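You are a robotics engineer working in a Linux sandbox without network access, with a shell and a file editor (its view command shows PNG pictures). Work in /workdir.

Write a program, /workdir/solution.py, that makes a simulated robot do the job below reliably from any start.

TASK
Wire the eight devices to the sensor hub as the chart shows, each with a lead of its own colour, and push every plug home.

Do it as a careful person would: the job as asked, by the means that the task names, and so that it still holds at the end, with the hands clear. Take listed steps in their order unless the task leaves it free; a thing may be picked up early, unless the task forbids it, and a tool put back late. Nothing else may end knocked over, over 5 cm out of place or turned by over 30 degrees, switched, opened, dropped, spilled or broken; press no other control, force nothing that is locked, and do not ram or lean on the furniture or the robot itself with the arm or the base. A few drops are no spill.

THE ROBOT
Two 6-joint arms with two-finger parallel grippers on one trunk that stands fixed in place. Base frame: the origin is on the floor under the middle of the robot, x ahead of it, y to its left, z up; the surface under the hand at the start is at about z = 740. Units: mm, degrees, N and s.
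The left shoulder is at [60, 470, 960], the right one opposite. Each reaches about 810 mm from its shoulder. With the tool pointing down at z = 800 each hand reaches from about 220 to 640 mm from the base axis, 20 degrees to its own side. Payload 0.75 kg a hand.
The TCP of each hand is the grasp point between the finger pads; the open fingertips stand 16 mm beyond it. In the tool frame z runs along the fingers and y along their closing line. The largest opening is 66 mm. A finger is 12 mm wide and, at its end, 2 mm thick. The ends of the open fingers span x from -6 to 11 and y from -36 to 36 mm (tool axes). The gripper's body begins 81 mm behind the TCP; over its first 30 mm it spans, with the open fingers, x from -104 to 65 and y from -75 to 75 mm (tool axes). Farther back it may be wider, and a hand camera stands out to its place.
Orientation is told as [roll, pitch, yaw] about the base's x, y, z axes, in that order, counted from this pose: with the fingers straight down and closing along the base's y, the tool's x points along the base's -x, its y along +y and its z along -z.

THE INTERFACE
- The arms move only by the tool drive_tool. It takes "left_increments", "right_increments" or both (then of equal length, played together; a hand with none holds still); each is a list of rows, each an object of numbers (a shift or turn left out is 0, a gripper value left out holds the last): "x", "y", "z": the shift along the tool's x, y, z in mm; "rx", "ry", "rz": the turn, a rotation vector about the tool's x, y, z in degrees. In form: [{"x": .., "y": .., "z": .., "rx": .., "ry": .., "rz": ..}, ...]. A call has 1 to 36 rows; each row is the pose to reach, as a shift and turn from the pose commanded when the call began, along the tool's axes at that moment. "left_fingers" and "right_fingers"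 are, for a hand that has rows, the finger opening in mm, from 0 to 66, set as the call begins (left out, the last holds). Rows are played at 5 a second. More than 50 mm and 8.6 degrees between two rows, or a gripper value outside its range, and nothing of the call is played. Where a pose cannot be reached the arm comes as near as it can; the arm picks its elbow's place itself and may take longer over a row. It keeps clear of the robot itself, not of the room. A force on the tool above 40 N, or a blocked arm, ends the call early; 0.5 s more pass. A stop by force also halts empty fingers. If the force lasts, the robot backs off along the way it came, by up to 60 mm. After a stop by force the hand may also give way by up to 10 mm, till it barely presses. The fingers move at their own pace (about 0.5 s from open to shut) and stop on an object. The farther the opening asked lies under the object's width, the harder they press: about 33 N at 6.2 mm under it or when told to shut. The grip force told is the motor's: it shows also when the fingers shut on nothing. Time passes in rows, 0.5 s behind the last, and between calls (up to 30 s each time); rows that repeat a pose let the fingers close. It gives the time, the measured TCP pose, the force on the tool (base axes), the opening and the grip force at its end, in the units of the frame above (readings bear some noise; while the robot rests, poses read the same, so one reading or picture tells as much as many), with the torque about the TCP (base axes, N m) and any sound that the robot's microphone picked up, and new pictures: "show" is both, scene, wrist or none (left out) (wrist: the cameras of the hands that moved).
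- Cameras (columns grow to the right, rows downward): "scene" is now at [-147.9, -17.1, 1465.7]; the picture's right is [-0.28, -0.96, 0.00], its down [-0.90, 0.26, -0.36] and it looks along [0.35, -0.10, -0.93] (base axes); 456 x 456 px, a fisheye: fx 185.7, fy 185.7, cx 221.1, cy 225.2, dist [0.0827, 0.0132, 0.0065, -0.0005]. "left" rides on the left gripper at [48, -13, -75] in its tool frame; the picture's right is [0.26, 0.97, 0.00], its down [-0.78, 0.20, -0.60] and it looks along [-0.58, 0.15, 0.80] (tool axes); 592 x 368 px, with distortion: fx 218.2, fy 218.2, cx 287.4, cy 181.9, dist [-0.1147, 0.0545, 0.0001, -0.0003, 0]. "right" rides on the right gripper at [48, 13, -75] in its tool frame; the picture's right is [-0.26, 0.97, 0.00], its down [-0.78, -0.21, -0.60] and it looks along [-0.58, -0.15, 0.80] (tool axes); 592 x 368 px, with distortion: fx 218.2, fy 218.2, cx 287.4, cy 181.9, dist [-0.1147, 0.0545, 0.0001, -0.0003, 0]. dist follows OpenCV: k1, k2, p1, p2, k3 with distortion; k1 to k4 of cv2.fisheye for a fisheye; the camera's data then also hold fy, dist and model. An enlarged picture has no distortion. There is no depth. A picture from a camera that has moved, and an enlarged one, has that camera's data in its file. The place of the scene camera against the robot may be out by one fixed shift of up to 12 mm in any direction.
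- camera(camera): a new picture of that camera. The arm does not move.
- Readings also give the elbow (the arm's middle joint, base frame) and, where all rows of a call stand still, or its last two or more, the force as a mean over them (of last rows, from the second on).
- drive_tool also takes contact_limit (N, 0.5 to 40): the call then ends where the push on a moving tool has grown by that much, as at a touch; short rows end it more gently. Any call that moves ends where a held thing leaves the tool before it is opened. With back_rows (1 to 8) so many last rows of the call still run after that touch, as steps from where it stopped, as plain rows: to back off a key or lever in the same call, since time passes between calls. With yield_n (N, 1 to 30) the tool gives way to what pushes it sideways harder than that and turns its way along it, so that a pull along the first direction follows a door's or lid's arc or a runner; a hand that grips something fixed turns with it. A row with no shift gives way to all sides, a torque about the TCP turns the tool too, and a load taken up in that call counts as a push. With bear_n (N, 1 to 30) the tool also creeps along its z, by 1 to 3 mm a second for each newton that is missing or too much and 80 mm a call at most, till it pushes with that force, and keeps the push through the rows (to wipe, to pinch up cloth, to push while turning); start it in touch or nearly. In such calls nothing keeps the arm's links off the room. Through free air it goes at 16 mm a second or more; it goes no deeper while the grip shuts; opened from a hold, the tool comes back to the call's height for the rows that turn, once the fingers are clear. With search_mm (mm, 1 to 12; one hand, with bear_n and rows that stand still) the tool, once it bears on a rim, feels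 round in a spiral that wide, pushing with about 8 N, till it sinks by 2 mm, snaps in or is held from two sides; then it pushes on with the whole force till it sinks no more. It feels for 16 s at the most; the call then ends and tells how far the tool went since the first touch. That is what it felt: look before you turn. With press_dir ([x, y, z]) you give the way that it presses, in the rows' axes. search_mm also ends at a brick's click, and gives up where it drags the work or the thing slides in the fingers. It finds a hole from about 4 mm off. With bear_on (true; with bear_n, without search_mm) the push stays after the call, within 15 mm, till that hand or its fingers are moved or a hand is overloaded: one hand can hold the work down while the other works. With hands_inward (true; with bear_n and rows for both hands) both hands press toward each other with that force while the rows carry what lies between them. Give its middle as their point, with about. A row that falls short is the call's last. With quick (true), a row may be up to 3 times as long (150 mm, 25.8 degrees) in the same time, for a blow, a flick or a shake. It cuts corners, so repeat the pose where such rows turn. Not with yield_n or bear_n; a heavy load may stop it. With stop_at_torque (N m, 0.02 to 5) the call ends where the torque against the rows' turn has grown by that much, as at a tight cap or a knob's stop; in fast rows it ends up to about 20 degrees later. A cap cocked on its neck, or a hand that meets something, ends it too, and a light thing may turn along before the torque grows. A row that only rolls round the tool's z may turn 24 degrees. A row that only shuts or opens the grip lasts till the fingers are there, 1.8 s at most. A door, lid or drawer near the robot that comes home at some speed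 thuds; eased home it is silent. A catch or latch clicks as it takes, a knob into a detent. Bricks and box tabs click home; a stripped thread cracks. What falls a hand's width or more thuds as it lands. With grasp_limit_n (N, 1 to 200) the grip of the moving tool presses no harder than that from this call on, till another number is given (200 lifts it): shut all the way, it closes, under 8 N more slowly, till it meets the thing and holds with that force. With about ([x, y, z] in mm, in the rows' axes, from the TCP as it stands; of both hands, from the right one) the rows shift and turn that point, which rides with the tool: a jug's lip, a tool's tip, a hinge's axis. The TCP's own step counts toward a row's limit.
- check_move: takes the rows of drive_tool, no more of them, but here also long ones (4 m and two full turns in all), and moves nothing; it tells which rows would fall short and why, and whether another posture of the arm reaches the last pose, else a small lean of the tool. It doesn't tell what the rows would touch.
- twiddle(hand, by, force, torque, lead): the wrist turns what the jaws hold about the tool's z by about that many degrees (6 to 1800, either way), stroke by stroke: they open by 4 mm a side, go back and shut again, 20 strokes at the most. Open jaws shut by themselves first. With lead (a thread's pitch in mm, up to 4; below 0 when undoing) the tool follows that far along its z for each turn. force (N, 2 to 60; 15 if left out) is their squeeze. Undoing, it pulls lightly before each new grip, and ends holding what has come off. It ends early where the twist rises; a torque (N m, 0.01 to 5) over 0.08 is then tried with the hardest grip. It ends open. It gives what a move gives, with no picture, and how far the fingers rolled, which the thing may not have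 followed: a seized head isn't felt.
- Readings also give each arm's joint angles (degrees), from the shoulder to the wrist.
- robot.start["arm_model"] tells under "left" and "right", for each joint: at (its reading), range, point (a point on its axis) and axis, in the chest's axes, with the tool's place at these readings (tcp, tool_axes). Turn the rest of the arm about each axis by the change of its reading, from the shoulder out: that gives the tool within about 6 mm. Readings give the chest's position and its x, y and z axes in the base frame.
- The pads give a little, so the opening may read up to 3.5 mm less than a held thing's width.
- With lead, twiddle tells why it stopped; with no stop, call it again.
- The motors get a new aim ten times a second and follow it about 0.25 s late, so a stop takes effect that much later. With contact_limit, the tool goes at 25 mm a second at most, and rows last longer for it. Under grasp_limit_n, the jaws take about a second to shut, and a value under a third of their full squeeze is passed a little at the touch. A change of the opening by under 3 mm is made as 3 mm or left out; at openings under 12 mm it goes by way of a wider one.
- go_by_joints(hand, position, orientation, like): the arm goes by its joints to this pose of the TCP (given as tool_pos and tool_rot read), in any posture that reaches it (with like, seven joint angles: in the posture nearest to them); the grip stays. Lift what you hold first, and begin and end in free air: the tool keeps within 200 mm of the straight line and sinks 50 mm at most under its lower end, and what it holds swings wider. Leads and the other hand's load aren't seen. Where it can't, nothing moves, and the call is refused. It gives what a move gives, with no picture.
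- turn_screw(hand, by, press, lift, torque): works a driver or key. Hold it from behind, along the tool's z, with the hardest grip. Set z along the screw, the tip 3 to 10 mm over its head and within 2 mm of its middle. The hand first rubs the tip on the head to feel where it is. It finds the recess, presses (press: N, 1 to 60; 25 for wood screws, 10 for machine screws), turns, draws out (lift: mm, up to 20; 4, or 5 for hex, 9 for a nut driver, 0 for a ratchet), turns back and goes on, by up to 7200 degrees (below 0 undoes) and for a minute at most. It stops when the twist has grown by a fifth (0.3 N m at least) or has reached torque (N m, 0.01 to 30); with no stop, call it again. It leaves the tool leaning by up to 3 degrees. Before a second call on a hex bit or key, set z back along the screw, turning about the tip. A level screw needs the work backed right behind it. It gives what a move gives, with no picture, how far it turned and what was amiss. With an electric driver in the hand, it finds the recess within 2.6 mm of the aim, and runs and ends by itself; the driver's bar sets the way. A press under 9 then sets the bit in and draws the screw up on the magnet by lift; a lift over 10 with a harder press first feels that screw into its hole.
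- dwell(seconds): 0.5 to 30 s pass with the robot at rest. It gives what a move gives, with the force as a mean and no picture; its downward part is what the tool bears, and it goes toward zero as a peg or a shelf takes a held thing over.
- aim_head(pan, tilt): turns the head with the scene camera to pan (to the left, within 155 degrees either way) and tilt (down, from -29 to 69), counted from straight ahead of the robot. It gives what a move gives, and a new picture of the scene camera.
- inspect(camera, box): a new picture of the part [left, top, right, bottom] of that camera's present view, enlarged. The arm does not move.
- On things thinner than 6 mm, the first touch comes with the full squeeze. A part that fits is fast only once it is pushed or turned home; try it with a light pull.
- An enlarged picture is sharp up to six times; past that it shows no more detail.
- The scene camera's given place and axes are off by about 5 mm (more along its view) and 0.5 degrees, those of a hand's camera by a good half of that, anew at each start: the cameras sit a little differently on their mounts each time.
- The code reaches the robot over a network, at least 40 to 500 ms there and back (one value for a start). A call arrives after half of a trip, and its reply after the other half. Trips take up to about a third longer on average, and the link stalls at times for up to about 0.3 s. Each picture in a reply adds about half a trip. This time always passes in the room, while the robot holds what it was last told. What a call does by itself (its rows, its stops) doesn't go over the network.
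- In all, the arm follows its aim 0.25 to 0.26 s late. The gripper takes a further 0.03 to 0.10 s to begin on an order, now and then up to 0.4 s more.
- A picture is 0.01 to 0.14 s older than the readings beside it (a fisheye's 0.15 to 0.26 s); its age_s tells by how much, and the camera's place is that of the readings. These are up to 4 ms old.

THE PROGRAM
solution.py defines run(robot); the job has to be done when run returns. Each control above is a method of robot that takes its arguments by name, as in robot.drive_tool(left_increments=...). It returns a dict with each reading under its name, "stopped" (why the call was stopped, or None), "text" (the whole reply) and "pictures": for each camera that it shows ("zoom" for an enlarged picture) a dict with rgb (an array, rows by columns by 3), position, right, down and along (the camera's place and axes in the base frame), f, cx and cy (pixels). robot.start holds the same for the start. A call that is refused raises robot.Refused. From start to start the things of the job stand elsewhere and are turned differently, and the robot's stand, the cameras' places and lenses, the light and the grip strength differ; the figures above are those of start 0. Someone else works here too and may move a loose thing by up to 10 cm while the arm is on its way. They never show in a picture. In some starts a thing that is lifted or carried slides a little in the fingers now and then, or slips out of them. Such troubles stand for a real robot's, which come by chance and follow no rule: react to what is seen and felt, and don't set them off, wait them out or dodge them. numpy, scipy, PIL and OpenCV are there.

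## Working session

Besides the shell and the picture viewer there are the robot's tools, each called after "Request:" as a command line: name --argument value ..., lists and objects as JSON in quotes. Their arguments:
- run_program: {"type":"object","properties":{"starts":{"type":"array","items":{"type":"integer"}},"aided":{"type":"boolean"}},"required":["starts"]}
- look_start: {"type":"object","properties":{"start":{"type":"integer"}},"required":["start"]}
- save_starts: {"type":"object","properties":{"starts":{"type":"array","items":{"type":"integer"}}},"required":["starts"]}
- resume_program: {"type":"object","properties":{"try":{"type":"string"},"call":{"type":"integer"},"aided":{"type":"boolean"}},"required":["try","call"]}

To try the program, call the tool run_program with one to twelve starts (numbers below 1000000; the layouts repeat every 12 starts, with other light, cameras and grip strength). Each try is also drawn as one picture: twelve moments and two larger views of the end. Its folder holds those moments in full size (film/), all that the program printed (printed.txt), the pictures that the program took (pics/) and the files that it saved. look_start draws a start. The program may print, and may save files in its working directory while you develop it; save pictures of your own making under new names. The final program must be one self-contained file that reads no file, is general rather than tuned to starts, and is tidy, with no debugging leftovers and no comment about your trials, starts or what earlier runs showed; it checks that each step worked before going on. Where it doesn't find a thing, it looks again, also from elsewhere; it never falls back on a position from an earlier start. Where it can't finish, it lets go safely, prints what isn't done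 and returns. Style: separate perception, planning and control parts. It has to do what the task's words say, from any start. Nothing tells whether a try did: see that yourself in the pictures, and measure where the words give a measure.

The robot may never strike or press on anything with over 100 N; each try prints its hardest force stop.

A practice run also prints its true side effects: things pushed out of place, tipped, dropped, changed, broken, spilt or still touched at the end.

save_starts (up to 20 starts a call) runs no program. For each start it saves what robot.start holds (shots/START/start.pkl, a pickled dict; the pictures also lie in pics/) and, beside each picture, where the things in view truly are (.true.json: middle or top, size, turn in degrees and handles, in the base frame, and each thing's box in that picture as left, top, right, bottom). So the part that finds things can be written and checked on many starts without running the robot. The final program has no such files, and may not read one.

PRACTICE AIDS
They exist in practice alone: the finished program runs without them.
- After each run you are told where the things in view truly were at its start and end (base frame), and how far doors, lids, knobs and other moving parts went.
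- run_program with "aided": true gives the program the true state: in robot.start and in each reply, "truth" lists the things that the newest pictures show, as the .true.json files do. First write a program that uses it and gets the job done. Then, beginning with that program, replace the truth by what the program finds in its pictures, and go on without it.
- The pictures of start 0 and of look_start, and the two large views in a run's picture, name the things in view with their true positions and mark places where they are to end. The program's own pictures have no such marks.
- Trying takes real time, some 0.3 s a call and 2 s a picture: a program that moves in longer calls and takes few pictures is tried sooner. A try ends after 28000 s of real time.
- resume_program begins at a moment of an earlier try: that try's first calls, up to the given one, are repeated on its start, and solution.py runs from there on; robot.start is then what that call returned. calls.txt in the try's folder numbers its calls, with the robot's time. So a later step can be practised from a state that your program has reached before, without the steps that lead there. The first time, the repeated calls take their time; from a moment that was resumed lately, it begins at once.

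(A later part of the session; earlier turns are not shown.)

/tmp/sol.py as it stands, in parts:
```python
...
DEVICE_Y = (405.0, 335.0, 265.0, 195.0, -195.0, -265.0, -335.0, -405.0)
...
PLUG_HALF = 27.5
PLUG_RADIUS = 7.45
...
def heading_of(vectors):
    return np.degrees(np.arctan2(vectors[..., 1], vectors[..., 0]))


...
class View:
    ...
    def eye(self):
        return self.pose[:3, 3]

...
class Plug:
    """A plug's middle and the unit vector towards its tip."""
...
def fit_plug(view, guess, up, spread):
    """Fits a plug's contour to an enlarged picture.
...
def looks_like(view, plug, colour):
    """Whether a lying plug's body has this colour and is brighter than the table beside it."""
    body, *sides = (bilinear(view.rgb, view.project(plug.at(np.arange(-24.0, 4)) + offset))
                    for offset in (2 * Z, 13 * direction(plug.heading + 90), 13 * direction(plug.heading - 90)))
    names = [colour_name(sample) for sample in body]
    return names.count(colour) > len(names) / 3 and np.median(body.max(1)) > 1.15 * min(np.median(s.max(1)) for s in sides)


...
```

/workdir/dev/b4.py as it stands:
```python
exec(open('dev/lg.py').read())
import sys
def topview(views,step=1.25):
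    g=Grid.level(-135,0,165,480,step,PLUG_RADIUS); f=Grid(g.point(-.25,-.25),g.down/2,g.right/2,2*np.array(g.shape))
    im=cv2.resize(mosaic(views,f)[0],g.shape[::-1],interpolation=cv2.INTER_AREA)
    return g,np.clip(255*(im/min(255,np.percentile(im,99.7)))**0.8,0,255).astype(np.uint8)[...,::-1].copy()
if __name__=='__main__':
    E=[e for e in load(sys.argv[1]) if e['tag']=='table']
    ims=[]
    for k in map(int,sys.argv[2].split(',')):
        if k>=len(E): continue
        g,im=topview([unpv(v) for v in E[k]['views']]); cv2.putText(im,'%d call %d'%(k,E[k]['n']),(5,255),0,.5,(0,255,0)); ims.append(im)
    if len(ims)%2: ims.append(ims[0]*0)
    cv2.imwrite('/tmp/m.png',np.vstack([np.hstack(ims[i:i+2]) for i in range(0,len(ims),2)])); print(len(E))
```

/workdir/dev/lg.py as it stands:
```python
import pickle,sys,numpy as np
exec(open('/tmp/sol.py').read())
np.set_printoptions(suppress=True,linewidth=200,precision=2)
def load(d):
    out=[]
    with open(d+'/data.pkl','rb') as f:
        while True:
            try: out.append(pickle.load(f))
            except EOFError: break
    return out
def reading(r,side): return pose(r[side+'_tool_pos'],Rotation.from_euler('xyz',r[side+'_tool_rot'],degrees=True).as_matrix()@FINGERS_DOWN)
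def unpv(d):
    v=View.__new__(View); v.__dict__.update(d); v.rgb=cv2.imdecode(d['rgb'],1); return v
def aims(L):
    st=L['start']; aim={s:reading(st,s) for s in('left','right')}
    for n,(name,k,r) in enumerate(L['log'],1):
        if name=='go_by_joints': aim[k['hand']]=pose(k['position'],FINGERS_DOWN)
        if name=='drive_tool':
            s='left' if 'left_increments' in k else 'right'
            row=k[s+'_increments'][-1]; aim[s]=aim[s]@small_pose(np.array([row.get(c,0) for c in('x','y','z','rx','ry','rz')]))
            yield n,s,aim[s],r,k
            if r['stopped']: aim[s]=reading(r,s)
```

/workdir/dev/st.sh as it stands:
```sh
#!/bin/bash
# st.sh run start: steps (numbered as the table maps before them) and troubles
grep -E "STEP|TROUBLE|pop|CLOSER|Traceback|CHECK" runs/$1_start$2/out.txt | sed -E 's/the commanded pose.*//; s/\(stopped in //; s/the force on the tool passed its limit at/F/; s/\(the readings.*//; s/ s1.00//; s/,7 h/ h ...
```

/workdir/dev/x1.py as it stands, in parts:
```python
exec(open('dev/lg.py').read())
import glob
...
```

```bash
cd /workdir && cat > dev/g1.py <<'E'
# g1.py RUN...: where the second plug ends after the first is seated
exec(open('dev/lg.py').read())
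import glob
rows=[]
for run in sys.argv[1:]:
  for d in sorted(glob.glob(f'runs/{run}_start*')):
    E=[e for e in load(d) if e['tag']=='leads']
    for a,b in zip(E,E[1:]):
        for la,lb in zip(a['leads'],b['leads']):
            if la['link'] and all(p[3] is None for p in la['plugs']) and sum(p[3] is not None for p in lb['plugs'])==1:
                k=[p[3] is None for p in lb['plugs']].index(True); sg=np.sign(la['link'][0])
                p0,q0,p1=la['plugs'][k],la['plugs'][1-k],lb['plugs'][k]
                bi=la['cable'][len(la['cable'])//2] if la['cable'] is not None else np.full(3,np.nan)
                rows.append((DEVICE_Y.index(la['link'][0])+1,d[5:8]+'/'+d[-2:],'port' if lb['plugs'][1-k][3]==la['link'][1] else 'dev ',q0[0][0],sg*q0[0][1],p0[0][0],sg*p0[0][1],sg*heading_of(p0[1]),bi[0],sg*bi[1],p1[0][0],sg*p1[0][1],sg*heading_of(p1[1]),p1[2]))
for r in sorted(rows):
    if r[0] in (1,2,3,7,8): print('%d %s %s first(%4.0f,%4.0f) second(%4.0f,%4.0f h%4.0f) bight(%4.0f,%4.0f) -> (%4.0f,%4.0f h%4.0f) s%.2f'%r)
E
python dev/g1.py 020 024 | sed 's/  */ /g; s/( /(/g; s/, /,/g; s/first//; s/second//; s/bight/b/'
```

```text
1 020/42 port (-88,388) (-100,296 h -30) b(-297,366) -> (-87,290 h 41) s0.60
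1 020/43 port (-90,401) (-96,438 h 11) b(-308,384) -> (-90,359 h 61) s0.86
1 020/44 port (-76,398) (-66,455 h -12) b(-281,478) -> (-50,382 h 60) s0.90
1 020/45 port (-106,372) (-164,383 h 78) b(-174,171) -> (-159,352 h 82) s0.82
1 020/46 port (-80,418) (-70,377 h -10) b(-286,384) -> (-118,227 h 71) s0.66
1 020/47 port (-124,388) (-100,382 h 61) b(-160,182) -> (-122,305 h 80) s0.84
1 020/48 port (-87,416) (-98,443 h 29) b(-282,324) -> (-98,372 h 61) s0.81
1 020/49 port (-48,407) (-62,444 h 20) b(-257,347) -> (-68,372 h 60) s0.89
1 020/50 port (-87,428) (-105,479 h 29) b(-294,361) -> (-123,390 h 79) s0.83
1 020/51 port (-117,444) (-80,420 h 68) b(-242,291) -> (-96,386 h 87) s0.71
1 020/51 port (-58,413) (-46,436 h -20) b(-259,489) -> (-46,368 h 58) s0.81
1 020/52 port (-98,410) (-111,450 h 30) b(-298,337) -> (-116,377 h 70) s0.88
1 020/53 port (-90,407) (-104,444 h 19) b(-308,367) -> (-68,386 h 62) s0.81
1 024/42 port (-98,398) (-100,426 h -0) b(-317,405) -> (-99,401 h 70) s0.88
1 024/43 port (-111,432) (-108,454 h -0) b(-327,434) -> (-26,352 h 50) s0.74
1 024/44 port (-100,428) (-104,455 h -13) b(-316,472) -> (-114,392 h 72) s0.81
1 024/45 port (-146,374) (-172,376 h 79) b(-164,165) -> (-152,250 h -80) s0.57
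1 024/46 port (-104,398) (-110,425 h 2) b(-320,390) -> (-114,370 h 69) s0.79
1 024/47 port (-126,404) (-147,419 h 40) b(-291,260) -> (-136,380 h 80) s0.84
1 024/48 port (-94,407) (-90,454 h 9) b(-308,414) -> (-88,380 h 69) s0.84
1 024/49 port (-108,395) (-108,413 h -10) b(-322,428) -> (-110,383 h 70) s0.88
1 024/50 port (-108,414) (-100,444 h 1) b(-321,429) -> (-99,374 h 68) s0.82
1 024/51 port (-90,452) (-96,474 h -17) b(-304,499) -> (-100,364 h 61) s0.83
1 024/52 port (-226,224) (-154,272 h -51) b(-310,422) -> (-134,274 h 43) s0.71
1 024/53 port (-96,413) (-92,440 h 0) b(-309,411) -> (-88,382 h 69) s0.84
2 020/42 port (-62,316) (-70,347 h 19) b(-277,256) -> (-94,292 h 60) s0.83
2 020/43 port (-57,323) (-56,353 h 9) b(-279,317) -> (-39,316 h 60) s0.86
2 020/44 port (-68,329) (-57,353 h -9) b(-282,367) -> (-46,203 h 0) s0.54
2 020/45 port (-100,324) (-84,370 h -11) b(-310,393) -> (-70,346 h 60) s0.82
2 020/46 port (-57,306) (-52,338 h 0) b(-276,326) -> (-38,316 h 51) s0.87
2 020/47 port (-66,356) (-88,296 h -32) b(-280,396) -> (-87,144 h -20) s0.50
2 020/48 port (-86,328) (-104,366 h 30) b(-291,243) -> (-112,304 h 52) s0.76
2 020/49 port (-80,328) (-92,376 h 1) b(-303,323) -> (-99,308 h 60) s0.85
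2 020/50 port (-135,374) (-78,360 h 60) b(-144,156) -> (-84,300 h 62) s0.75
2 020/51 port (-60,324) (-62,370 h 18) b(-281,312) -> (-56,332 h 59) s0.80
2 020/52 port (-81,314) (-87,371 h 8) b(-306,322) -> (-24,236 h 32) s0.73
2 020/53 port (-50,317) (-54,359 h 19) b(-268,281) -> (-48,320 h 60) s0.86
2 024/42 port (-106,323) (-94,359 h -1) b(-320,361) -> (-30,224 h 40) s0.86
2 024/43 port (-93,326) (-84,353 h 0) b(-311,340) -> (-66,322 h 62) s0.81
2 024/44 port (-104,341) (-110,394 h 19) b(-322,319) -> (-111,329 h 70) s0.80
2 024/45 port (-100,323) (-86,366 h -1) b(-312,371) -> (-66,344 h 61) s0.85
2 024/46 port (-105,335) (-114,360 h 10) b(-320,301) -> (-122,322 h 70) s0.77
2 024/47 port (-117,312) (-99,374 h -30) b(-303,437) -> (-51,341 h 60) s0.78
2 024/48 port (-99,326) (-92,364 h 9) b(-316,336) -> (-78,318 h 59) s0.75
2 024/49 port (-108,328) (-102,360 h 8) b(-322,334) -> (-87,316 h 60) s0.83
2 024/50 port (-63,347) (-134,372 h 72) b(-171,153) -> (-144,323 h 69) s0.76
2 024/51 port (-112,348) (-112,368 h 18) b(-322,304) -> (-128,322 h 70) s0.79
2 024/52 port (-116,320) (-74,428 h -11) b(-295,456) -> (-128,341 h 70) s0.55
2 024/53 port (-94,323) (-87,365 h 0) b(-313,346) -> (-66,336 h 60) s0.85
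3 020/42 port (-94,284) (-32,254 h 40) b(-231,153) -> (-48,230 h 69) s0.83
3 020/43 port (-78,251) (-99,276 h 30) b(-268,135) -> (-96,270 h 61) s0.90
3 020/43 port (-72,-34) (-100,263 h 41) b(nan,nan) -> (-104,209 h-121) s0.59
3 020/44 port (-96,252) (-112,286 h 20) b(-305,175) -> (-106,287 h 70) s0.88
3 020/45 port (-126,260) (-144,286 h 0) b(-326,183) -> (-134,272 h 41) s0.86
3 020/46 port (-92,246) (-94,280 h 10) b(-310,214) -> (-102,260 h 41) s0.85
3 020/47 port (-82,227) (-60,252 h -19) b(-281,304) -> (-82,239 h 39) s0.85
3 020/48 port (-58,268) (-80,308 h 38) b(-247,151) -> (-74,296 h 61) s0.87
3 020/49 port (-62,240) (-72,278 h 20) b(-279,194) -> (-54,254 h 50) s0.89
3 020/50 port (-69,286) (-82,238 h -21) b(-287,312) -> (-38,252 h 20) s0.89
3 020/51 port (-69,244) (-66,272 h 10) b(-289,241) -> (-39,252 h 51) s0.89
3 020/52 port (-100,245) (-100,280 h 10) b(-318,227) -> (-90,252 h 40) s0.91
3 020/53 port (-70,238) (-69,278 h 11) b(-292,235) -> (-88,264 h 48) s0.84
3 024/42 port (-174,82) (-204,182 h 169) b(-236,273) -> (-165,158 h 0) s0.86
3 024/42 port (-75,59) (-86,233 h 61) b(nan,nan) -> (-148,124 h-101) s0.56
3 024/43 port (-100,242) (-112,278 h 19) b(-314,178) -> (-117,260 h 61) s0.88
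3 024/44 port (-51,263) (-86,311 h 11) b(-262,192) -> (-86,290 h 69) s0.82
3 024/45 port (-96,238) (-130,275 h 19) b(-305,149) -> (-124,272 h 61) s0.85
3 024/46 port (-87,239) (-90,269 h 10) b(-307,216) -> (-82,248 h 40) s0.85
3 024/47 port (-76,226) (-81,278 h 0) b(-300,256) -> (-72,257 h 42) s0.82
3 024/48 port (-144,252) (-180,288 h 30) b(-327,136) -> (-171,287 h 79) s0.78
3 024/49 port (-100,258) (-105,278 h 2) b(-322,245) -> (-87,260 h 59) s0.84
3 024/50 port (-116,233) (-116,257 h -29) b(-320,324) -> (-66,282 h 31) s0.87
3 024/51 port (-104,245) (-111,263 h 9) b(-321,217) -> (-114,252 h 40) s0.91
3 024/52 port (-81,240) (-81,272 h 11) b(-297,212) -> (-63,262 h 51) s0.83
3 024/53 port (-102,263) (-102,284 h 9) b(-322,247) -> (-110,258 h 41) s0.83
7 020/42 port (-63,314) (-66,337 h 19) b(-273,259) -> (-62,310 h 40) s0.87
7 020/43 port (-81,316) (-88,342 h 1) b(-298,298) -> (-92,328 h 51) s0.79
7 020/44 port (-50,308) (-51,346 h 20) b(-259,277) -> (-69,328 h 50) s0.84
7 020/45 port (-135,422) (-120,372 h -9) b(-337,387) -> (-135,370 h 72) s0.60
7 020/46 port (-66,304) (-48,337 h -2) b(-271,350) -> (-38,296 h 29) s0.80
7 020/47 port (-57,308) (-48,346 h -2) b(-270,345) -> (-26,316 h 50) s0.80
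7 020/48 port (-81,304) (-69,328 h -9) b(-289,343) -> (-52,300 h 40) s0.84
7 020/49 port (-94,325) (-82,170 h -31) b(-255,181) -> (-118,175 h 41) s0.81
7 020/50 port (-106,302) (-88,354 h -11) b(-309,375) -> (-48,331 h 51) s0.87
7 020/51 port (-84,343) (-110,360 h 39) b(-246,197) -> (-110,350 h 70) s0.82
7 020/52 port (-57,308) (-66,348 h 18) b(-275,284) -> (-58,307 h 40) s0.88
7 020/53 dev (-51,352) (-60,304 h 19) b(nan,nan) -> (-46,346 h 19) s0.53
7 024/42 port (-68,330) (-57,402 h 20) b(-284,352) -> (-92,326 h 59) s0.78
7 024/43 port (-104,310) (-98,342 h 0) b(-317,317) -> (-75,314 h 42) s0.76
7 024/44 port (-102,312) (-105,356 h -0) b(-320,329) -> (-108,337 h 60) s0.83
7 024/45 port (-96,324) (-105,343 h 8) b(-317,314) -> (-36,200 h 21) s0.58
7 024/46 port (-108,307) (-94,326 h -13) b(-311,370) -> (-106,322 h 51) s0.83
7 024/47 port (-92,320) (-102,343 h -2) b(-313,312) -> (-63,325 h 52) s0.76
7 024/48 port (-94,322) (-100,348 h -2) b(-315,333) -> (-110,326 h 51) s0.84
7 024/49 port (-98,308) (-92,358 h 8) b(-311,323) -> (-72,337 h 50) s0.87
7 024/50 port (-123,313) (-108,349 h -13) b(-320,387) -> (-34,355 h 51) s0.87
7 024/51 port (-108,391) (-160,458 h 40) b(-310,298) -> (-150,398 h 70) s0.60
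7 024/52 port (-90,310) (-82,337 h 9) b(-302,320) -> (-64,320 h 50) s0.88
7 024/53 dev (-118,355) (-98,343 h 50) b(nan,nan) -> (-138,122 h -91) s0.72
8 020/42 port (-51,406) (-96,499 h 41) b(-270,350) -> (-124,418 h 80) s0.88
8 020/43 port (-78,384) (-92,426 h 19) b(-298,345) -> (-76,390 h 60) s0.89
8 020/44 port (-74,392) (-68,439 h -2) b(-287,440) -> (-42,384 h 59) s0.87
8 020/45 port (-48,390) (-66,432 h 28) b(-259,319) -> (-84,391 h 61) s0.84
8 020/46 port (-114,408) (-150,358 h -50) b(-313,488) -> (-72,134 h -1) s0.53
8 020/47 port (-51,397) (-44,433 h 9) b(-266,401) -> (-48,380 h 50) s0.89
8 020/48 port (-112,391) (-106,426 h -0) b(-325,421) -> (-72,380 h 60) s0.88
8 020/49 port (-44,386) (-46,414 h 10) b(-266,367) -> (-34,367 h 50) s0.86
8 020/50 port (-63,391) (-136,414 h 91) b(-149,207) -> (-136,386 h 91) s0.85
8 020/51 port (-50,414) (-68,451 h 9) b(-275,387) -> (-94,384 h 60) s0.90
8 020/52 port (-102,385) (-116,438 h 12) b(-322,360) -> (-88,406 h 69) s0.88
8 020/53 port (-94,398) (-110,439 h 19) b(-313,352) -> (-86,402 h 60) s0.90
8 024/42 port (-105,404) (-100,428 h 9) b(-320,412) -> (-76,394 h 61) s0.81
8 024/43 port (-102,410) (-104,430 h 1) b(-319,406) -> (-70,394 h 60) s0.89
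8 024/44 port (-94,386) (-102,408 h -10) b(-316,410) -> (-63,384 h 59) s0.87
8 024/45 port (-110,404) (-114,433 h 0) b(-329,403) -> (-70,326 h 48) s0.81
8 024/46 port (-106,460) (-105,478 h -10) b(-319,491) -> (-236,396 h 101) s0.82
8 024/47 port (-88,382) (-90,438 h 1) b(-309,402) -> (-68,384 h 51) s0.80
8 024/48 port (-116,388) (-106,427 h -1) b(-327,424) -> (-75,394 h 60) s0.89
8 024/49 port (-88,397) (-98,438 h 8) b(-311,389) -> (-66,400 h 60) s0.89
8 024/50 port (-129,426) (-156,426 h 79) b(-163,213) -> (-118,360 h 90) s0.84
8 024/51 port (-136,310) (-158,314 h 69) b(-156,102) -> (-162,258 h 91) s0.87
8 024/52 port (-110,397) (-114,434 h 1) b(-324,403) -> (-75,392 h 60) s0.90
8 024/53 port (-111,397) (-105,426 h 8) b(-321,407) -> (-111,414 h 50) s0.92
```

```bash
cd /workdir && cat > dev/g2.py <<'E'
exec(open('dev/lg.py').read())
import glob
R=[]
for d in sorted(glob.glob('runs/024_start*')):
    L=[e for e in load(d) if e['tag']=='log'][0]['log']
    for i,(n,k,r) in enumerate(L):
        for s in('left','right'):
            if n=='drive_tool' and k.get(s+'_fingers')==0 and k.get('grasp_limit_n')==200:
                p=L[i-1][2]; idle=L[i-4][2].get(s+'_ft_force',[0,0,0])[2]
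                lean=np.degrees(np.arccos(-reading(r,s)[2,2]))
                R.append((r[s+'_gripper_width'],lean,p[s+'_ft_force'][2],r[s+'_ft_force'][2],r[s+'_tool_pos'][2]-p[s+'_tool_pos'][2],bool(r['stopped']),r[s+'_tool_pos'][0]))
R=np.array(R,float)
for name,m in (('cable',(R[:,0]<6)&(R[:,5]==0)),('plug',(R[:,0]>11)&(R[:,5]==0))):
    A=R[m]; print(name,len(A))
    for lo,hi in ((0,6),(6,9),(9,12),(12,30)):
        B=A[(A[:,2]>=lo)&(A[:,2]<hi)]
        if len(B): print('  before',lo,hi,len(B),'after',np.percentile(B[:,3],(5,50,95)),'rise',np.percentile(B[:,4],(5,50,95)))
print(R[R[:,5]==1])
E
python dev/g2.py
```

```text
cable 132
  before 6 9 44 after [ 5.64  7.8  10.23] rise [-0.38  0.    0.19]
  before 9 12 45 after [ 5.26  9.5  12.4 ] rise [-1.48  0.    0.1 ]
  before 12 30 43 after [ 8.79 13.7  16.49] rise [-0.4 -0.1  0.2]
plug 352
  before 0 6 17 after [2.9  4.2  5.64] rise [-0.5   0.    0.22]
  before 6 9 183 after [4.3  6.5  9.28] rise [-0.3  0.   0.3]
  before 9 12 121 after [ 6.   8.2 11.6] rise [-0.3  0.   0.4]
  before 12 30 31 after [ 7.8  10.1  13.15] rise [-0.15  0.    0.3 ]
[[ 13.4   10.54  17.1    2.5    0.4    1.   380.5 ]
 [ 16.6    1.06  13.7    3.2    0.     1.   279.  ]
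 [ 11.1    1.98  19.1    1.2    0.1    1.   308.3 ]
 [  4.     1.9   14.5    5.1    0.1    1.   296.9 ]
 [  0.     1.36   8.8    2.7    0.1    1.   327.7 ]
 [  4.     1.82  21.7    0.2   -0.3    1.   251.3 ]
 [ 16.8    2.38  13.8   -1.    -0.2    1.   286.5 ]
 [ 13.4   23.41   9.9   -1.1    0.1    1.   466.7 ]
 [ 16.     1.2   22.     4.3    0.2    1.   257.1 ]]
```

```bash
cd /workdir && bash dev/st.sh 024 42 | cut -c1-100 | head -64; python dev/b4.py runs/024_start42 0,19,21,23,25,27,29,31,33,35,37,39
```

```text
#0 48 lay 1 L(-126,386 h-11 s0.86) -> (-110,452 h7) l10 r0/0 hz 0.0 c0.1
#1 66 lay 1 L(-112,354 h-11 s0.88) -> (-100,412 h3) l10 r0/0 hz 0.0 c0.3
#2 84 drag 2 L(-144,296 h9 s0.84) -> (-143,362 h-3) spot -143 draw 0 l0 r0/0 hz 0.0 c2.0
#3 101 lay 2 L(-144,314 h-22 s0.78) -> (-100,368 h5) l10 r0/0 hz 0.0 c0.2
#4 119 lay 2 L(-129,260 h-21 s0.84) -> (-110,324 h-5) l10 r0/0 hz 0.0 c0.0
#5 138 drag 3 L(-81,210 h9 s0.82) -> (-110,298 h9) spot -175 draw 0 l0 r0/0 hz 0.0 c0.0
#6 155 lay 3 L(-111,232 h-22 s0.82) -> (-100,280 h3) l10 r0/0 hz 0.0 c0.2
#7 172 lay 3 L(-96,200 h-10 s0.90) -> (-90,236 h3) l10 r0/0 hz 0.0 c0.4
#8 191 drag 8 R(-92,-344 h-29 s0.83) -> (-119,-461 h-15) spot -175 draw 0 l0 r0/0 hz 0.0 c0.3
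#9 207 lay 8 R(-118,-364 h20 s0.85) -> (-110,-436 h-3) l10 r0/0 hz 0.0 c0.2
#10 224 lay 8 R(-116,-338 h12 s0.83) -> (-110,-396 h-2) l10 r0/0 hz 0.0 c0.3
#11 241 drag 7 R(-180,-252 h-30 s0.85) -> (-166,-379 h-4) spot -119 draw 0 l0 r0/0 hz 0.0 c3.5
#12 257 lay 7 R(-172,-272 h30 s0.81) -> (-110,-352 h-8) l10 r0/0 hz 0.9 c1.0
#13 274 lay 7 R(-160,-236 h30 s0.80) -> (-110,-308 h11) l10 r0/0 hz 0.0 c0.0
     283 TROUBLE the right arm was stopped row 1 (right hand): F 40 N 
#14 293 lay 7 R(-154,-234 h31 s0.83) -> (-90,-372 h-7) spot -22 draw 0 l10 r0/0 hz 0.0 c2.4
#15 312 lay 7 R(-86,-350 h-0 s0.76) -> (-100,-256 h24) l10 r0/0 hz 0.0 c0.1
#16 330 lay 7 R(-94,-300 h22 s0.81) -> (-80,-352 h2) spot -9 draw 0 l10 r0/0 hz 0.0 c1.5
#17 348 drag 7 R(-81,-271 h12 s0.81) -> (-110,-320 h-4) spot -175 draw 0 l0 r0/0 hz 0.0 c1.5
#18 364 lay 7 R(-105,-300 h13 s0.72) -> (-100,-352 h-2) l10 r0/0 hz 0.0 c0.2
#19 382 drag 6 R(-82,-157 h-9 s0.86) -> (-112,-135 h-2) spot -175 draw 0 l0 r0/0 hz 0.0 c0.0
#20 399 drag 5 R(-70,-20 h11 s0.80) -> (-104,-66 h-4) spot -175 draw 0 l0 r0/0 hz 0.0 c0.0
#21 416 seat 4 L(-150,124 h-32 s0.76) -> 195.0 l25 r0/0 hz 0.0 c0.0
#22 441 lay 4 L(-182,50 h-70 s0.84) -> (-60,156 h-28) spot 11 draw 0 l18 r0/0 hz 0.1 c6.8
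#23 459 seat 4 L(-60,149 h-20 s0.85) -> 126.0 l25 r0/-8 hz 0.0 c0.1
#24 488 drag 3 L(-36,310 h31 s0.88) -> (-188,382 h65) spot -161 draw 0 l10 r0/0 hz 0.4 c0.4
#25 504 seat 6 R(-102,-134 h-0 s0.83) -> -265.0 l25 r0/0 hz 0.0 c0.0
#26 532 seat 6 R(-96,-104 h39 s0.82) -> -126.0 l22 r0/0 hz 0.0 c0.1
#27 560 seat 5 R(-100,-25 h10 s0.75) -> -195.0 l25 r0/0 hz 1.4 c1.4
     565 TROUBLE the fingers landed on something
#28 572 lay 5 R(-100,-25 h10 s0.77) -> (-100,-196 h-34) spot -22 draw 0 l10 r0/0 hz 0.0 c1.8
#29 592 drag 5 R(-93,-182 h-20 s0.83) -> (-112,-158 h-12) spot -175 draw 0 l0 r0/0 hz 0.0 c0.0
#30 608 seat 5 R(-114,-30 h20 s0.80) -> 54.0 l25 r0/35 hz 0.0 c2.4
#31 637 seat 5 R(-132,-192 h-51 s0.84) -> -195.0 l25 r0/0 hz 0.0 c0.0
#32 663 lay 3 L(-132,227 h10 s0.53) -> (-110,264 h22) spot -22 draw 0 l26 r0/0 hz 1.7 c4.1
#33 681 lay 3 L(-130,216 h-18 s0.77) -> (-100,280 h12) spot -107 draw 134 l10 r0/0 hz 0.0 c8.6
     696 TROUBLE the left arm was stopped row 4 (left hand): F 40 N 
#34 704 push 4 left [195] -> 195.0 l25 r0/0 hz 0.0 c0.0
#35 719 seat 3 L(-75,59 h-62 s0.78) -> -18.0 spot 0 draw 34 l28 r0/-35 hz 2.2 c7.9
#36 745 lay 3 L(-148,124 h-101 s0.56) -> (-110,264 h50) spot -44 draw 74 l10 r0/0 hz 8.0 c12.2
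     751 TROUBLE the fingers landed on something
#37 758 seat 3 L(-106,113 h-71 s0.81) -> 265.0 l25 r0/0 hz 8.0 c8.0
     766 TROUBLE the fingers missed a plug
#38 773 lay 3 L(-81,84 h-62 s0.81) -> (-110,264 h50) spot 11 draw 10 l18 r0/0 hz 1.5 c3.1
#39 793 lay 3 L(-104,126 h-40 s0.78) -> (-120,264 h50) spot -44 draw 74 l10 r0/0 hz 8.0 c12.2
     804    ! ['heard: pop'] None
#40 813 seat 4 L(-42,130 h1 s0.49) -> 195.0 spot 0 draw 34 l25 r0/0 hz 0.0 c0.9
     815 TROUBLE a plug is not where it was seen
     822 CLOSER 129.5
#41 827 seat 4 L(-38,244 h18 s0.59) -> 195.0 l32 r0/0 hz 0.0 c1.0
#42 855 seat 3 L(-124,143 h-20 s0.81) -> 265.0 l25 r0/0 hz 8.0 c8.0
     886 TROUBLE a plug has shifted in the fingers
#43 895 lay 7 R(-81,-271 h10 s0.60) -> (-80,-328 h-8) spot -44 draw 38 l10 r0/0 hz 0.0 c4.5
#44 914 seat 7 R(-68,-330 h-2 s0.76) -> -54.0 l19 r0/8 hz 0.0 c0.8
#45 940 seat 7 R(-92,-326 h-59 s0.78) -> -335.0 l25 r0/0 hz 0.0 c0.0
#46 966 seat 2 L(-106,323 h-0 s0.87) -> 18.0 l25 r0/-35 hz 0.0 c2.6
#47 992 lay 2 L(-30,224 h40 s0.86) -> (-120,336 h50) spot -91 draw 122 l34 r0/0 hz 5.2 c13.5
     996 TROUBLE the fingers landed on something
#48 1003 lay 2 L(-54,200 h41 s0.74) -> (-110,336 h50) spot -111 draw 142 l26 r8/0 hz 0.3 c10.5
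#49 1023 seat 2 L(-162,182 h-161 s0.73) -> 335.0 spot 0 draw 18 l25 r0/0 hz 12.0 c12.5
     1032 TROUBLE the fingers missed a plug
#50 1039 lay 2 L(-164,160 h149 s0.57) -> (-120,336 h50) spot -56 draw 142 l10 r0/0 hz 8.0 c14.2
     1049    ! ['heard: pop'] None
#51 1058 push 2 right [18] -> 18.0 l28 r0/23 hz 0.0 c1.2
70
```

View /tmp/m.png

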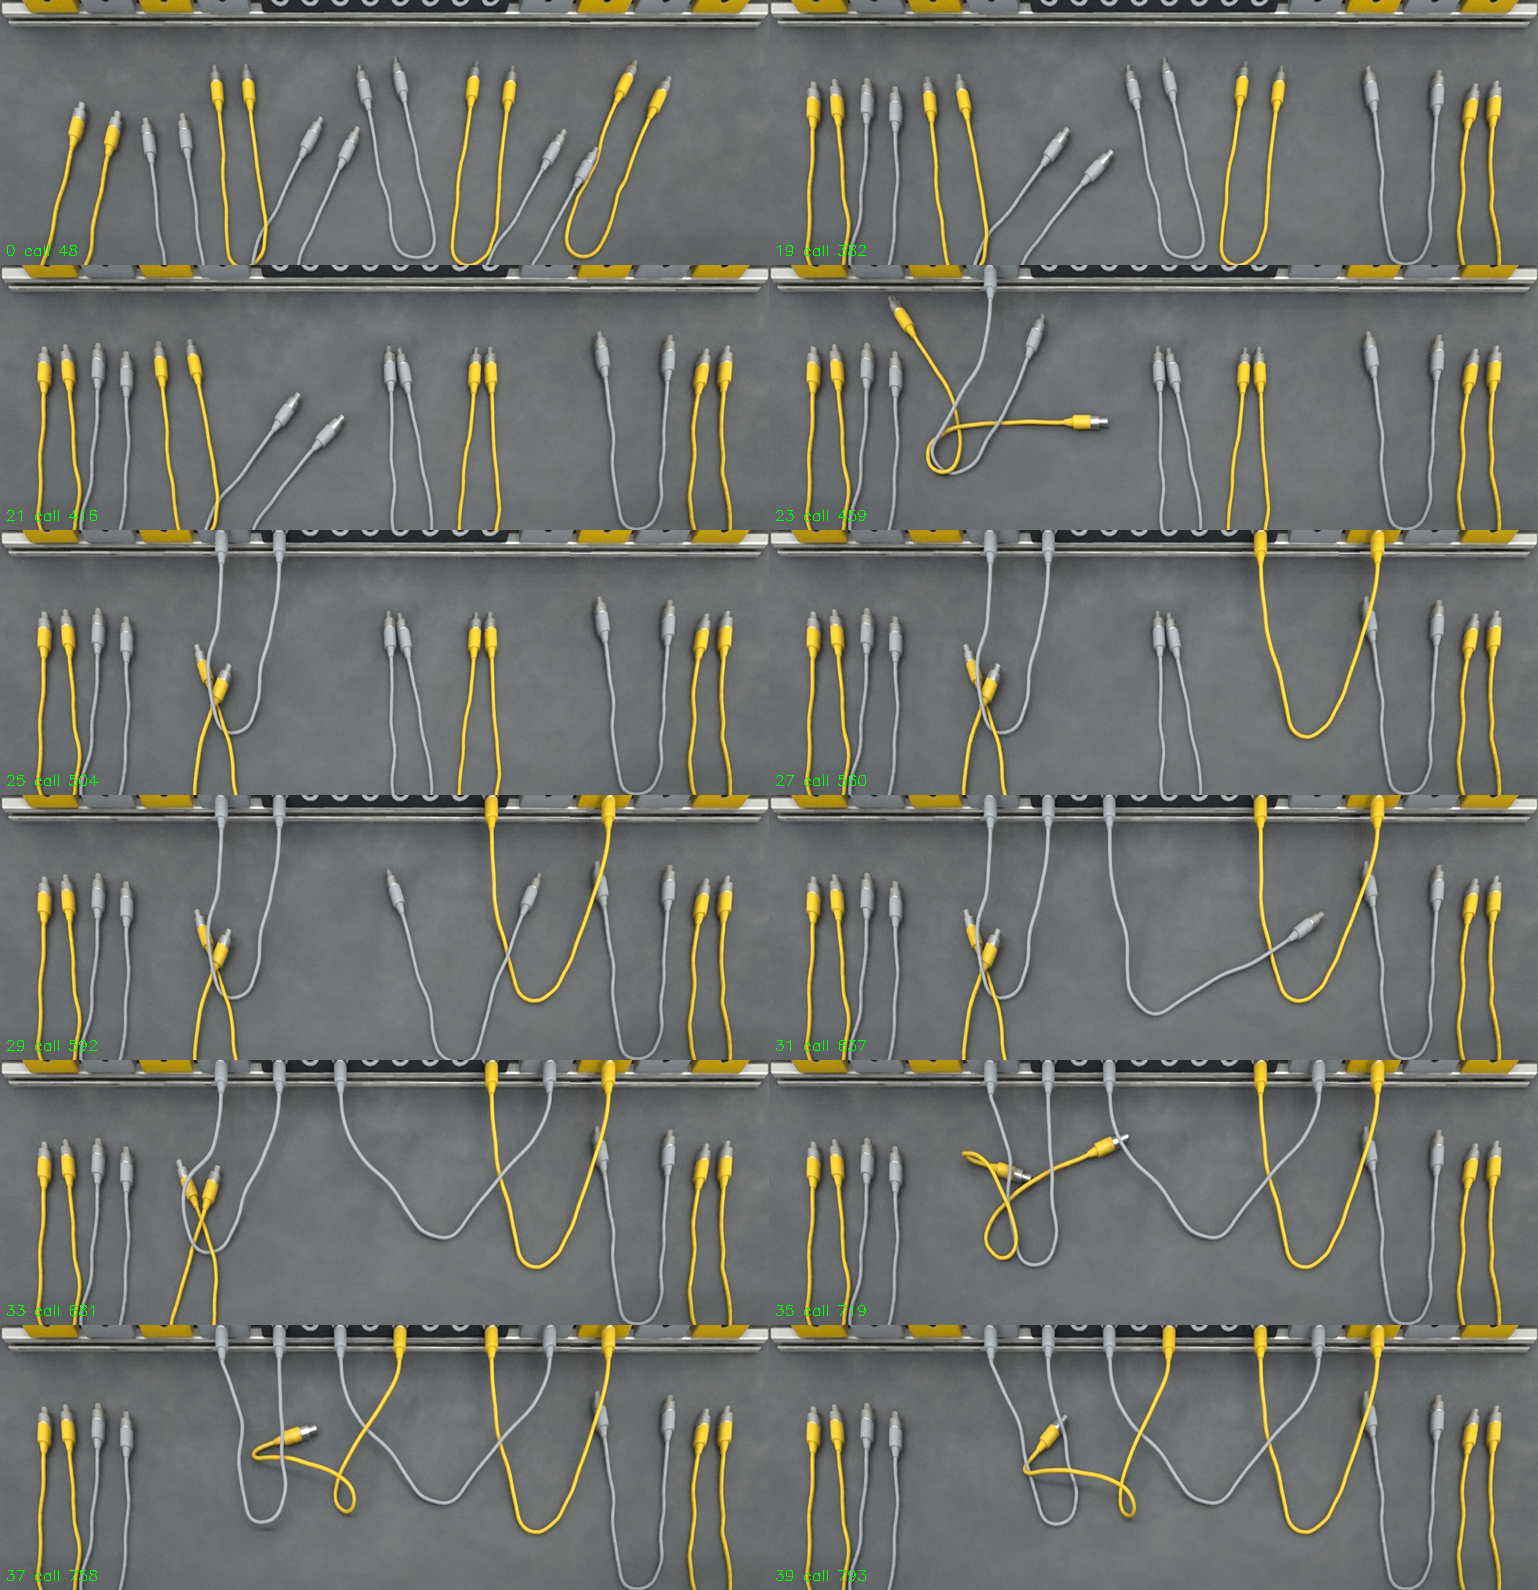

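```bash
cd /workdir && cat > dev/h1.py <<'E'
# builds the data set of close looks at lying plugs, with truth
exec(open('dev/lg.py').read())
import glob
O=np.array([545.5,-30,740])
def true_plugs(t):
    out=[]
    for a in t or []:
        if 'plug' in a['name']:
            h,p=a['yaw']+90,90-a.get('tilt',90)
            out.append((a['name'].split()[0],np.array(a['centre'])-O,h,p))
    return out
if __name__=='__main__':
  D=[]
  for d in sorted(glob.glob('runs/024_start*')):
    E=load(d); eye=None; steps={int(l.split()[0]):l for l in open(d+'/out.txt') if 'STEP' in l}; last=-1
    for e in E:
        if e['tag']=='table' and len(e['views'])==3: eye=e['views'][0]['pose'][:3,3]; T=[p for t in e['truth'] for p in true_plugs(t)]
        if e['tag']=='fit' and e['spread'][0]==2.5 and e['n']!=last:
            last=e['n']; l=steps[max(n for n in steps if n<e['n'])].split()
            colour='yellow' if l[4] in '1368' else 'grey'
            c=[p for p in true_plugs(e['truth'])+T if p[0]==colour and np.linalg.norm(p[1]-e['guess'][0])<25]
            D.append(dict(id=d[-2:]+':%d'%e['n'],view=e['view'],guess=e['guess'],eye=eye,colour=colour,truth=min(c,key=lambda p:np.linalg.norm(p[1]-e['guess'][0])) if c else None))
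  pickle.dump(D,open('/tmp/close.pkl','wb')); print(len(D),sum(d['truth'] is None for d in D))
  for d in D:
    if d['truth'] is not None and (abs(d['truth'][3])>3 or d['truth'][1][2]>9): print(d['id'],'%.0f/%d'%(d['truth'][1][2],d['truth'][3]),end='  ')
E
python dev/h1.py
```

```text
426 123
42:639 9/5  42:665 9/-5  42:775 9/-7  42:1381 9/-8  43:604 9/4  43:841 13/19  43:850 13/19  43:868 12/17  43:877 12/17  43:947 12/16  43:956 12/16  43:965 12/16  43:983 11/14  43:998 11/13  43:1007 11/13  43:1016 11/13  43:1025 11/13  43:1043 12/16  43:1052 12/16  45:101 9/4  45:463 9/-7  45:610 9/4  47:439 11/13  47:461 12/15  47:483 12/16  47:505 12/17  47:766 22/-12  47:841 12/17  47:925 14/22  47:1083 15/23  47:1092 15/23  49:454 9/6  50:723 12/17  50:732 12/17  50:741 12/17  52:797 14/1  52:806 14/1  53:732 17/29  53:741 17/29  
```

```bash
cd /workdir && cat > dev/h2.py <<'E'
exec(open('dev/lg.py').read())
import time,multiprocessing as mp
D=pickle.load(open('/tmp/close.pkl','rb'))
def propped(plug,eye,pitch):
    sin,cos=math.sin(math.radians(pitch)),math.cos(math.radians(pitch))
    z=max(PLUG_RADIUS,PLUG_HALF*sin+4.3*cos)
    sight=plug.centre-eye; centre=eye+sight*(z-eye[2])/sight[2]
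    drop=sight*sin/-sight[2]; c=drop@plug.axis
    return Plug(centre,drop+plug.axis*(math.sqrt(c*c+1-drop@drop)-c))
def work(d):
    v=unpv(d['view']); g=Plug(*d['guess'][:2]); t=time.time(); R=[]
    for pitch,sp in ((0,(2.5,2.5,1.5,5,2)),(0,(6,4.5,1.5,11,2)),(0,(4,3,5,6,8)),(12,(4,3,1.5,6,3)),(22,(4,3,1.5,6,3)),(32,(4,3,1.5,6,3))):
        r=fit_plug(v,propped(g,d['eye'],pitch),Z,sp); R.append((r.score,*r.centre,r.heading,-np.degrees(np.arcsin(r.axis[2])),looks_like(v,r,d['colour'])))
    return np.array(R,float),time.time()-t
if __name__=='__main__':
    with mp.Pool(2) as p: out=p.map(work,D)
    pickle.dump(out,open('/tmp/close_out.pkl','wb')); print(np.mean([o[1] for o in out]))
E
time OMP_NUM_THREADS=1 python dev/h2.py; cat > dev/h3.py <<'E'
import pickle,numpy as np
np.set_printoptions(suppress=True,linewidth=200,precision=2)
D=pickle.load(open('/tmp/close.pkl','rb')); O=pickle.load(open('/tmp/close_out.pkl','rb'))
flat=[]
for d,(R,_) in zip(D,O):
    t=d['truth']; k=R[:,0].argmax()
    if t is not None and abs(t[3])<=3 and t[1][2]<=9 and np.linalg.norm(t[1]-d['guess'][0])<10:
        flat.append((R[:2,0].max(),R[2,0],R[3:,0].max()))
        if k>=3 or R[:2,0].max()<0.6: print('flat',d['id'],R[:,0],'z %.1f p %.0f'%(R[k,3],R[k,5]))
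    elif t is not None: print('ODD ',d['id'],R[:,0],'true z%.0f p%d'%(t[1][2],t[3]),'got z%.1f p%.0f'%(R[k,3],R[k,5]),'err',R[k,1:3]-t[1][:2],'h %.0f'%((R[k,4]-t[2]+90)%180-90),int(R[k,6]))
    elif k>=3 or R[:2,0].max()<0.65: print('?   ',d['id'],R[:,0],'z %.1f p %.0f'%(R[k,3],R[k,5]),int(R[k,6]))
flat=np.array(flat); print(len(flat),np.percentile(flat[:,0],(1,5,50)),np.percentile(flat[:,2]-flat[:,0],(50,95,99,100)))
E
python dev/h3.py
```

```text
Still running in the background as job /tmp/bash_jobs.1000/bafcdebdf2de (pid 9274).<string>:941: RuntimeWarning: invalid value encountered in arccos
```

```bash
cat /tmp/bash_jobs.1000/bafcdebdf2de/stdout | cut -c1-130; tail -4 /tmp/bash_jobs.1000/bafcdebdf2de/stderr
```

```text
4.2236196037749165
ODD  42:639 [0.69 0.69 0.73 0.71 0.48 0.52] true z9 p5 got z9.0 p5 err [ 2.61 -0.35] h 2 1
ODD  42:665 [0.5  0.51 0.57 0.51 0.51 0.56] true z9 p-5 got z3.1 p-5 err [9.17 4.12] h -1 1
?    42:747 [0.39 0.44 0.43 0.41 0.43 0.45] z 19.6 p 31 0
ODD  42:775 [0.62 0.64 0.63 0.49 0.49 0.5 ] true z9 p-7 got z7.8 p0 err [1.15 0.13] h -8 1
?    42:815 [0.55 0.52 0.53 0.52 0.53 0.57] z 17.2 p 35 1
ODD  42:829 [0.61 0.77 0.55 0.58 0.57 0.51] true z7 p-1 got z8.1 p-0 err [0.32 0.65] h 1 1
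?    42:1286 [0.48 0.5  0.46 0.47 0.52 0.45] z 14.0 p 25 1
flat 42:1362 [0.63 0.65 0.63 0.65 0.65 0.66] z 18.3 p 33
ODD  42:1381 [0.63 0.62 0.79 0.47 0.46 0.55] true z9 p-8 got z8.3 p-7 err [1.25 2.15] h -14 1
ODD  43:604 [0.76 0.76 0.76 0.74 0.47 0.46] true z9 p4 got z7.6 p4 err [ 0.71 -1.16] h 1 1
ODD  43:841 [0.34 0.41 0.47 0.55 0.65 0.35] true z13 p19 got z13.2 p20 err [-0.12 -0.35] h -11 1
ODD  43:850 [0.33 0.4  0.4  0.57 0.68 0.36] true z13 p19 got z13.3 p20 err [ 0.07 -0.59] h -11 1
ODD  43:868 [0.34 0.35 0.42 0.51 0.75 0.38] true z12 p17 got z13.4 p18 err [ 0.63 -1.98] h -15 1
ODD  43:877 [0.35 0.36 0.39 0.44 0.72 0.34] true z12 p17 got z13.5 p18 err [ 0.48 -1.87] h -16 1
ODD  43:947 [0.45 0.4  0.43 0.76 0.77 0.41] true z12 p16 got z13.0 p16 err [ 0.03 -2.29] h -11 1
ODD  43:956 [0.39 0.41 0.42 0.73 0.74 0.43] true z12 p16 got z13.0 p16 err [ 0.03 -1.94] h -11 1
ODD  43:965 [0.34 0.43 0.45 0.68 0.63 0.35] true z12 p16 got z9.6 p15 err [-0.37 -0.74] h -12 1
ODD  43:983 [0.36 0.4  0.42 0.71 0.68 0.4 ] true z11 p14 got z10.8 p14 err [-0.61  0.38] h -19 1
ODD  43:998 [0.42 0.44 0.49 0.72 0.68 0.38] true z11 p13 got z11.3 p13 err [-0.38 -0.48] h -17 1
ODD  43:1007 [0.33 0.43 0.46 0.74 0.71 0.39] true z11 p13 got z11.4 p13 err [-0.22 -0.67] h -17 1
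ODD  43:1016 [0.37 0.41 0.42 0.72 0.67 0.43] true z11 p13 got z11.4 p13 err [-0.22 -1.  ] h -16 1
ODD  43:1025 [0.38 0.47 0.45 0.69 0.63 0.33] true z11 p13 got z10.4 p13 err [-0.1  -0.56] h -17 1
ODD  43:1043 [0.39 0.32 0.39 0.73 0.75 0.42] true z12 p16 got z13.3 p17 err [-0.5 -1.5] h -15 1
ODD  43:1052 [0.36 0.43 0.43 0.72 0.73 0.41] true z12 p16 got z13.1 p17 err [-0.62 -0.91] h -14 1
ODD  45:101 [0.73 0.73 0.75 0.71 0.46 0.52] true z9 p4 got z7.5 p5 err [1.15 0.98] h -0 1
ODD  45:463 [0.63 0.65 0.82 0.53 0.55 0.55] true z9 p-7 got z8.9 p-7 err [1.51 0.7 ] h 6 1
ODD  45:610 [0.72 0.72 0.74 0.73 0.46 0.58] true z9 p4 got z8.7 p5 err [0.72 1.23] h -0 1
?    45:694 [0.52 0.53 0.55 0.56 0.51 0.53] z 9.9 p 11 1
?    45:703 [0.53 0.56 0.61 0.59 0.44 0.58] z 7.3 p 9 1
?    45:737 [0.43 0.44 0.53 0.71 0.47 0.44] z 11.4 p 16 1
?    45:923 [0.42 0.38 0.4  0.4  0.43 0.45] z 20.3 p 32 0
?    45:932 [0.46 0.42 0.43 0.45 0.45 0.44] z 5.9 p 2 0
?    45:941 [0.41 0.47 0.42 0.49 0.45 0.49] z 18.8 p 35 1
?    45:950 [0.44 0.46 0.41 0.45 0.46 0.45] z 14.3 p 22 0
?    45:959 [0.4  0.44 0.64 0.6  0.61 0.4 ] z 9.5 p 16 1
?    45:978 [0.41 0.49 0.46 0.73 0.47 0.45] z 11.4 p 14 1
?    45:987 [0.43 0.5  0.74 0.78 0.54 0.4 ] z 10.4 p 14 1
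?    45:1006 [0.42 0.47 0.62 0.53 0.77 0.54] z 14.8 p 20 1
?    45:1027 [0.45 0.45 0.46 0.52 0.75 0.63] z 15.0 p 22 1
?    45:1036 [0.44 0.48 0.46 0.5  0.7  0.56] z 14.9 p 22 1
?    45:1072 [0.39 0.43 0.54 0.51 0.71 0.56] z 14.9 p 22 1
?    45:1091 [0.42 0.43 0.47 0.49 0.72 0.53] z 14.7 p 21 1
?    45:1100 [0.43 0.41 0.48 0.49 0.71 0.53] z 14.5 p 21 1
?    45:1109 [0.44 0.41 0.55 0.57 0.7  0.45] z 14.4 p 21 1
?    45:1144 [0.45 0.44 0.63 0.57 0.64 0.44] z 15.3 p 18 1
ODD  47:439 [0.48 0.49 0.71 0.72 0.69 0.52] true z11 p13 got z11.5 p13 err [ 2.05 -1.03] h 6 1
ODD  47:461 [0.45 0.48 0.7  0.69 0.72 0.54] true z12 p15 got z13.6 p15 err [1.78 0.82] h 6 1
ODD  47:483 [0.47 0.49 0.67 0.7  0.73 0.53] true z12 p16 got z13.4 p17 err [1.15 0.13] h 7 1
ODD  47:505 [0.47 0.47 0.68 0.7  0.71 0.52] true z12 p17 got z13.9 p17 err [1.38 0.51] h 7 1
ODD  47:766 [0.46 0.47 0.47 0.44 0.47 0.36] true z22 p-12 got z14.5 p19 err [6.12 3.17] h 3 1
ODD  47:841 [0.41 0.51 0.49 0.57 0.62 0.44] true z12 p17 got z13.2 p19 err [ 1.92 -0.19] h 6 1
?    47:892 [0.56 0.51 0.52 0.55 0.73 0.63] z 14.4 p 21 1
?    47:916 [0.55 0.52 0.52 0.56 0.53 0.52] z 9.9 p 14 0
ODD  47:925 [0.47 0.51 0.5  0.48 0.43 0.5 ] true z14 p22 got z6.9 p2 err [-3.74  1.34] h 9 1
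?    47:934 [0.54 0.55 0.54 0.57 0.53 0.54] z 9.3 p 15 0
?    47:943 [0.58 0.53 0.51 0.61 0.7  0.5 ] z 13.3 p 21 1
?    47:962 [0.48 0.47 0.68 0.7  0.72 0.56] z 13.6 p 18 1
?    47:983 [0.43 0.46 0.65 0.69 0.7  0.52] z 13.5 p 18 1
?    47:1004 [0.44 0.47 0.63 0.66 0.69 0.47] z 13.6 p 18 1
?    47:1025 [0.45 0.56 0.44 0.7  0.66 0.4 ] z 9.6 p 16 1
?    47:1044 [0.46 0.55 0.73 0.76 0.71 0.4 ] z 10.0 p 16 1
?    47:1062 [0.44 0.45 0.71 0.72 0.5  0.53] z 11.5 p 11 1
ODD  47:1083 [0.48 0.51 0.52 0.56 0.51 0.49] true z15 p23 got z11.5 p15 err [ 5.6  -5.37] h 9 1
ODD  47:1092 [0.48 0.47 0.46 0.53 0.53 0.51] true z15 p23 got z10.9 p15 err [ 5.85 -6.09] h 10 1
?    47:1101 [0.31 0.32 0.27 0.31 0.32 0.31] z 14.3 p 20 0
?    47:1117 [0.3  0.32 0.28 0.29 0.34 0.29] z 13.3 p 24 0
?    47:1134 [0.56 0.45 0.67 0.71 0.67 0.47] z 11.3 p 14 1
?    47:1155 [0.49 0.51 0.54 0.72 0.75 0.5 ] z 13.5 p 17 1
?    47:1164 [0.56 0.55 0.54 0.72 0.73 0.48] z 13.4 p 17 1
?    47:1173 [0.51 0.5  0.54 0.68 0.72 0.44] z 13.4 p 17 1
ODD  49:340 [0.81 0.82 0.81 0.63 0.55 0.55] true z7 p-1 got z8.0 p0 err [  0.93 -20.25] h 10 1
ODD  49:454 [0.68 0.69 0.76 0.76 0.54 0.52] true z9 p6 got z9.6 p6 err [1.56 0.84] h 0 1
?    50:330 [0.5  0.54 0.52 0.48 0.51 0.54] z 16.4 p 34 0
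ODD  50:723 [0.36 0.36 0.42 0.78 0.78 0.42] true z12 p17 got z12.8 p17 err [-0.99 -1.44] h 1 1
ODD  50:732 [0.4  0.36 0.43 0.78 0.78 0.44] true z12 p17 got z11.9 p17 err [-1.13  0.21] h 0 1
ODD  50:741 [0.33 0.38 0.41 0.7  0.7  0.41] true z12 p17 got z11.1 p17 err [-0.94  0.32] h 1 1
?    51:574 [0.38 0.43 0.47 0.4  0.46 0.41] z 3.9 p 13 1
?    51:583 [0.33 0.32 0.41 0.38 0.37 0.41] z 17.7 p 33 1
?    51:600 [0.63 0.65 0.74 0.73 0.49 0.54] z 8.6 p 6 1
?    51:840 [0.3  0.34 0.35 0.35 0.34 0.39] z 17.9 p 34 0
?    51:849 [0.34 0.33 0.41 0.39 0.38 0.37] z 5.2 p 3 0
?    51:858 [0.33 0.35 0.33 0.37 0.38 0.36] z 15.9 p 22 0
?    51:874 [0.33 0.36 0.35 0.38 0.38 0.34] z 10.9 p 10 0
flat 52:596 [0.44 0.44 0.47 0.43 0.43 0.47] z 12.0 p -10
ODD  52:797 [0.48 0.52 0.49 0.44 0.5  0.49] true z14 p1 got z7.9 p-2 err [2.22 7.56] h 2 1
ODD  52:806 [0.48 0.51 0.49 0.47 0.5  0.48] true z14 p1 got z7.3 p1 err [4.78 9.39] h 7 1
?    52:815 [0.53 0.51 0.57 0.57 0.57 0.54] z 10.8 p -9 1
ODD  53:657 [0.77 0.78 0.79 0.55 0.45 0.48] true z7 p-1 got z7.3 p-0 err [-15.1  -11.82] h -6 1
ODD  53:732 [0.47 0.5  0.54 0.51 0.52 0.63] true z17 p29 got z19.3 p29 err [0.16 0.35] h -35 1
ODD  53:741 [0.4  0.42 0.46 0.45 0.49 0.64] true z17 p29 got z18.5 p30 err [-0.18  1.11] h -35 1
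?    53:972 [0.45 0.45 0.45 0.41 0.42 0.4 ] z 8.4 p -1 0
261 [0.66 0.7  0.77] [-0.19 -0.1  -0.04  0.03]

real	15m9.600s
user	28m13.866s
sys	0m5.036s
```

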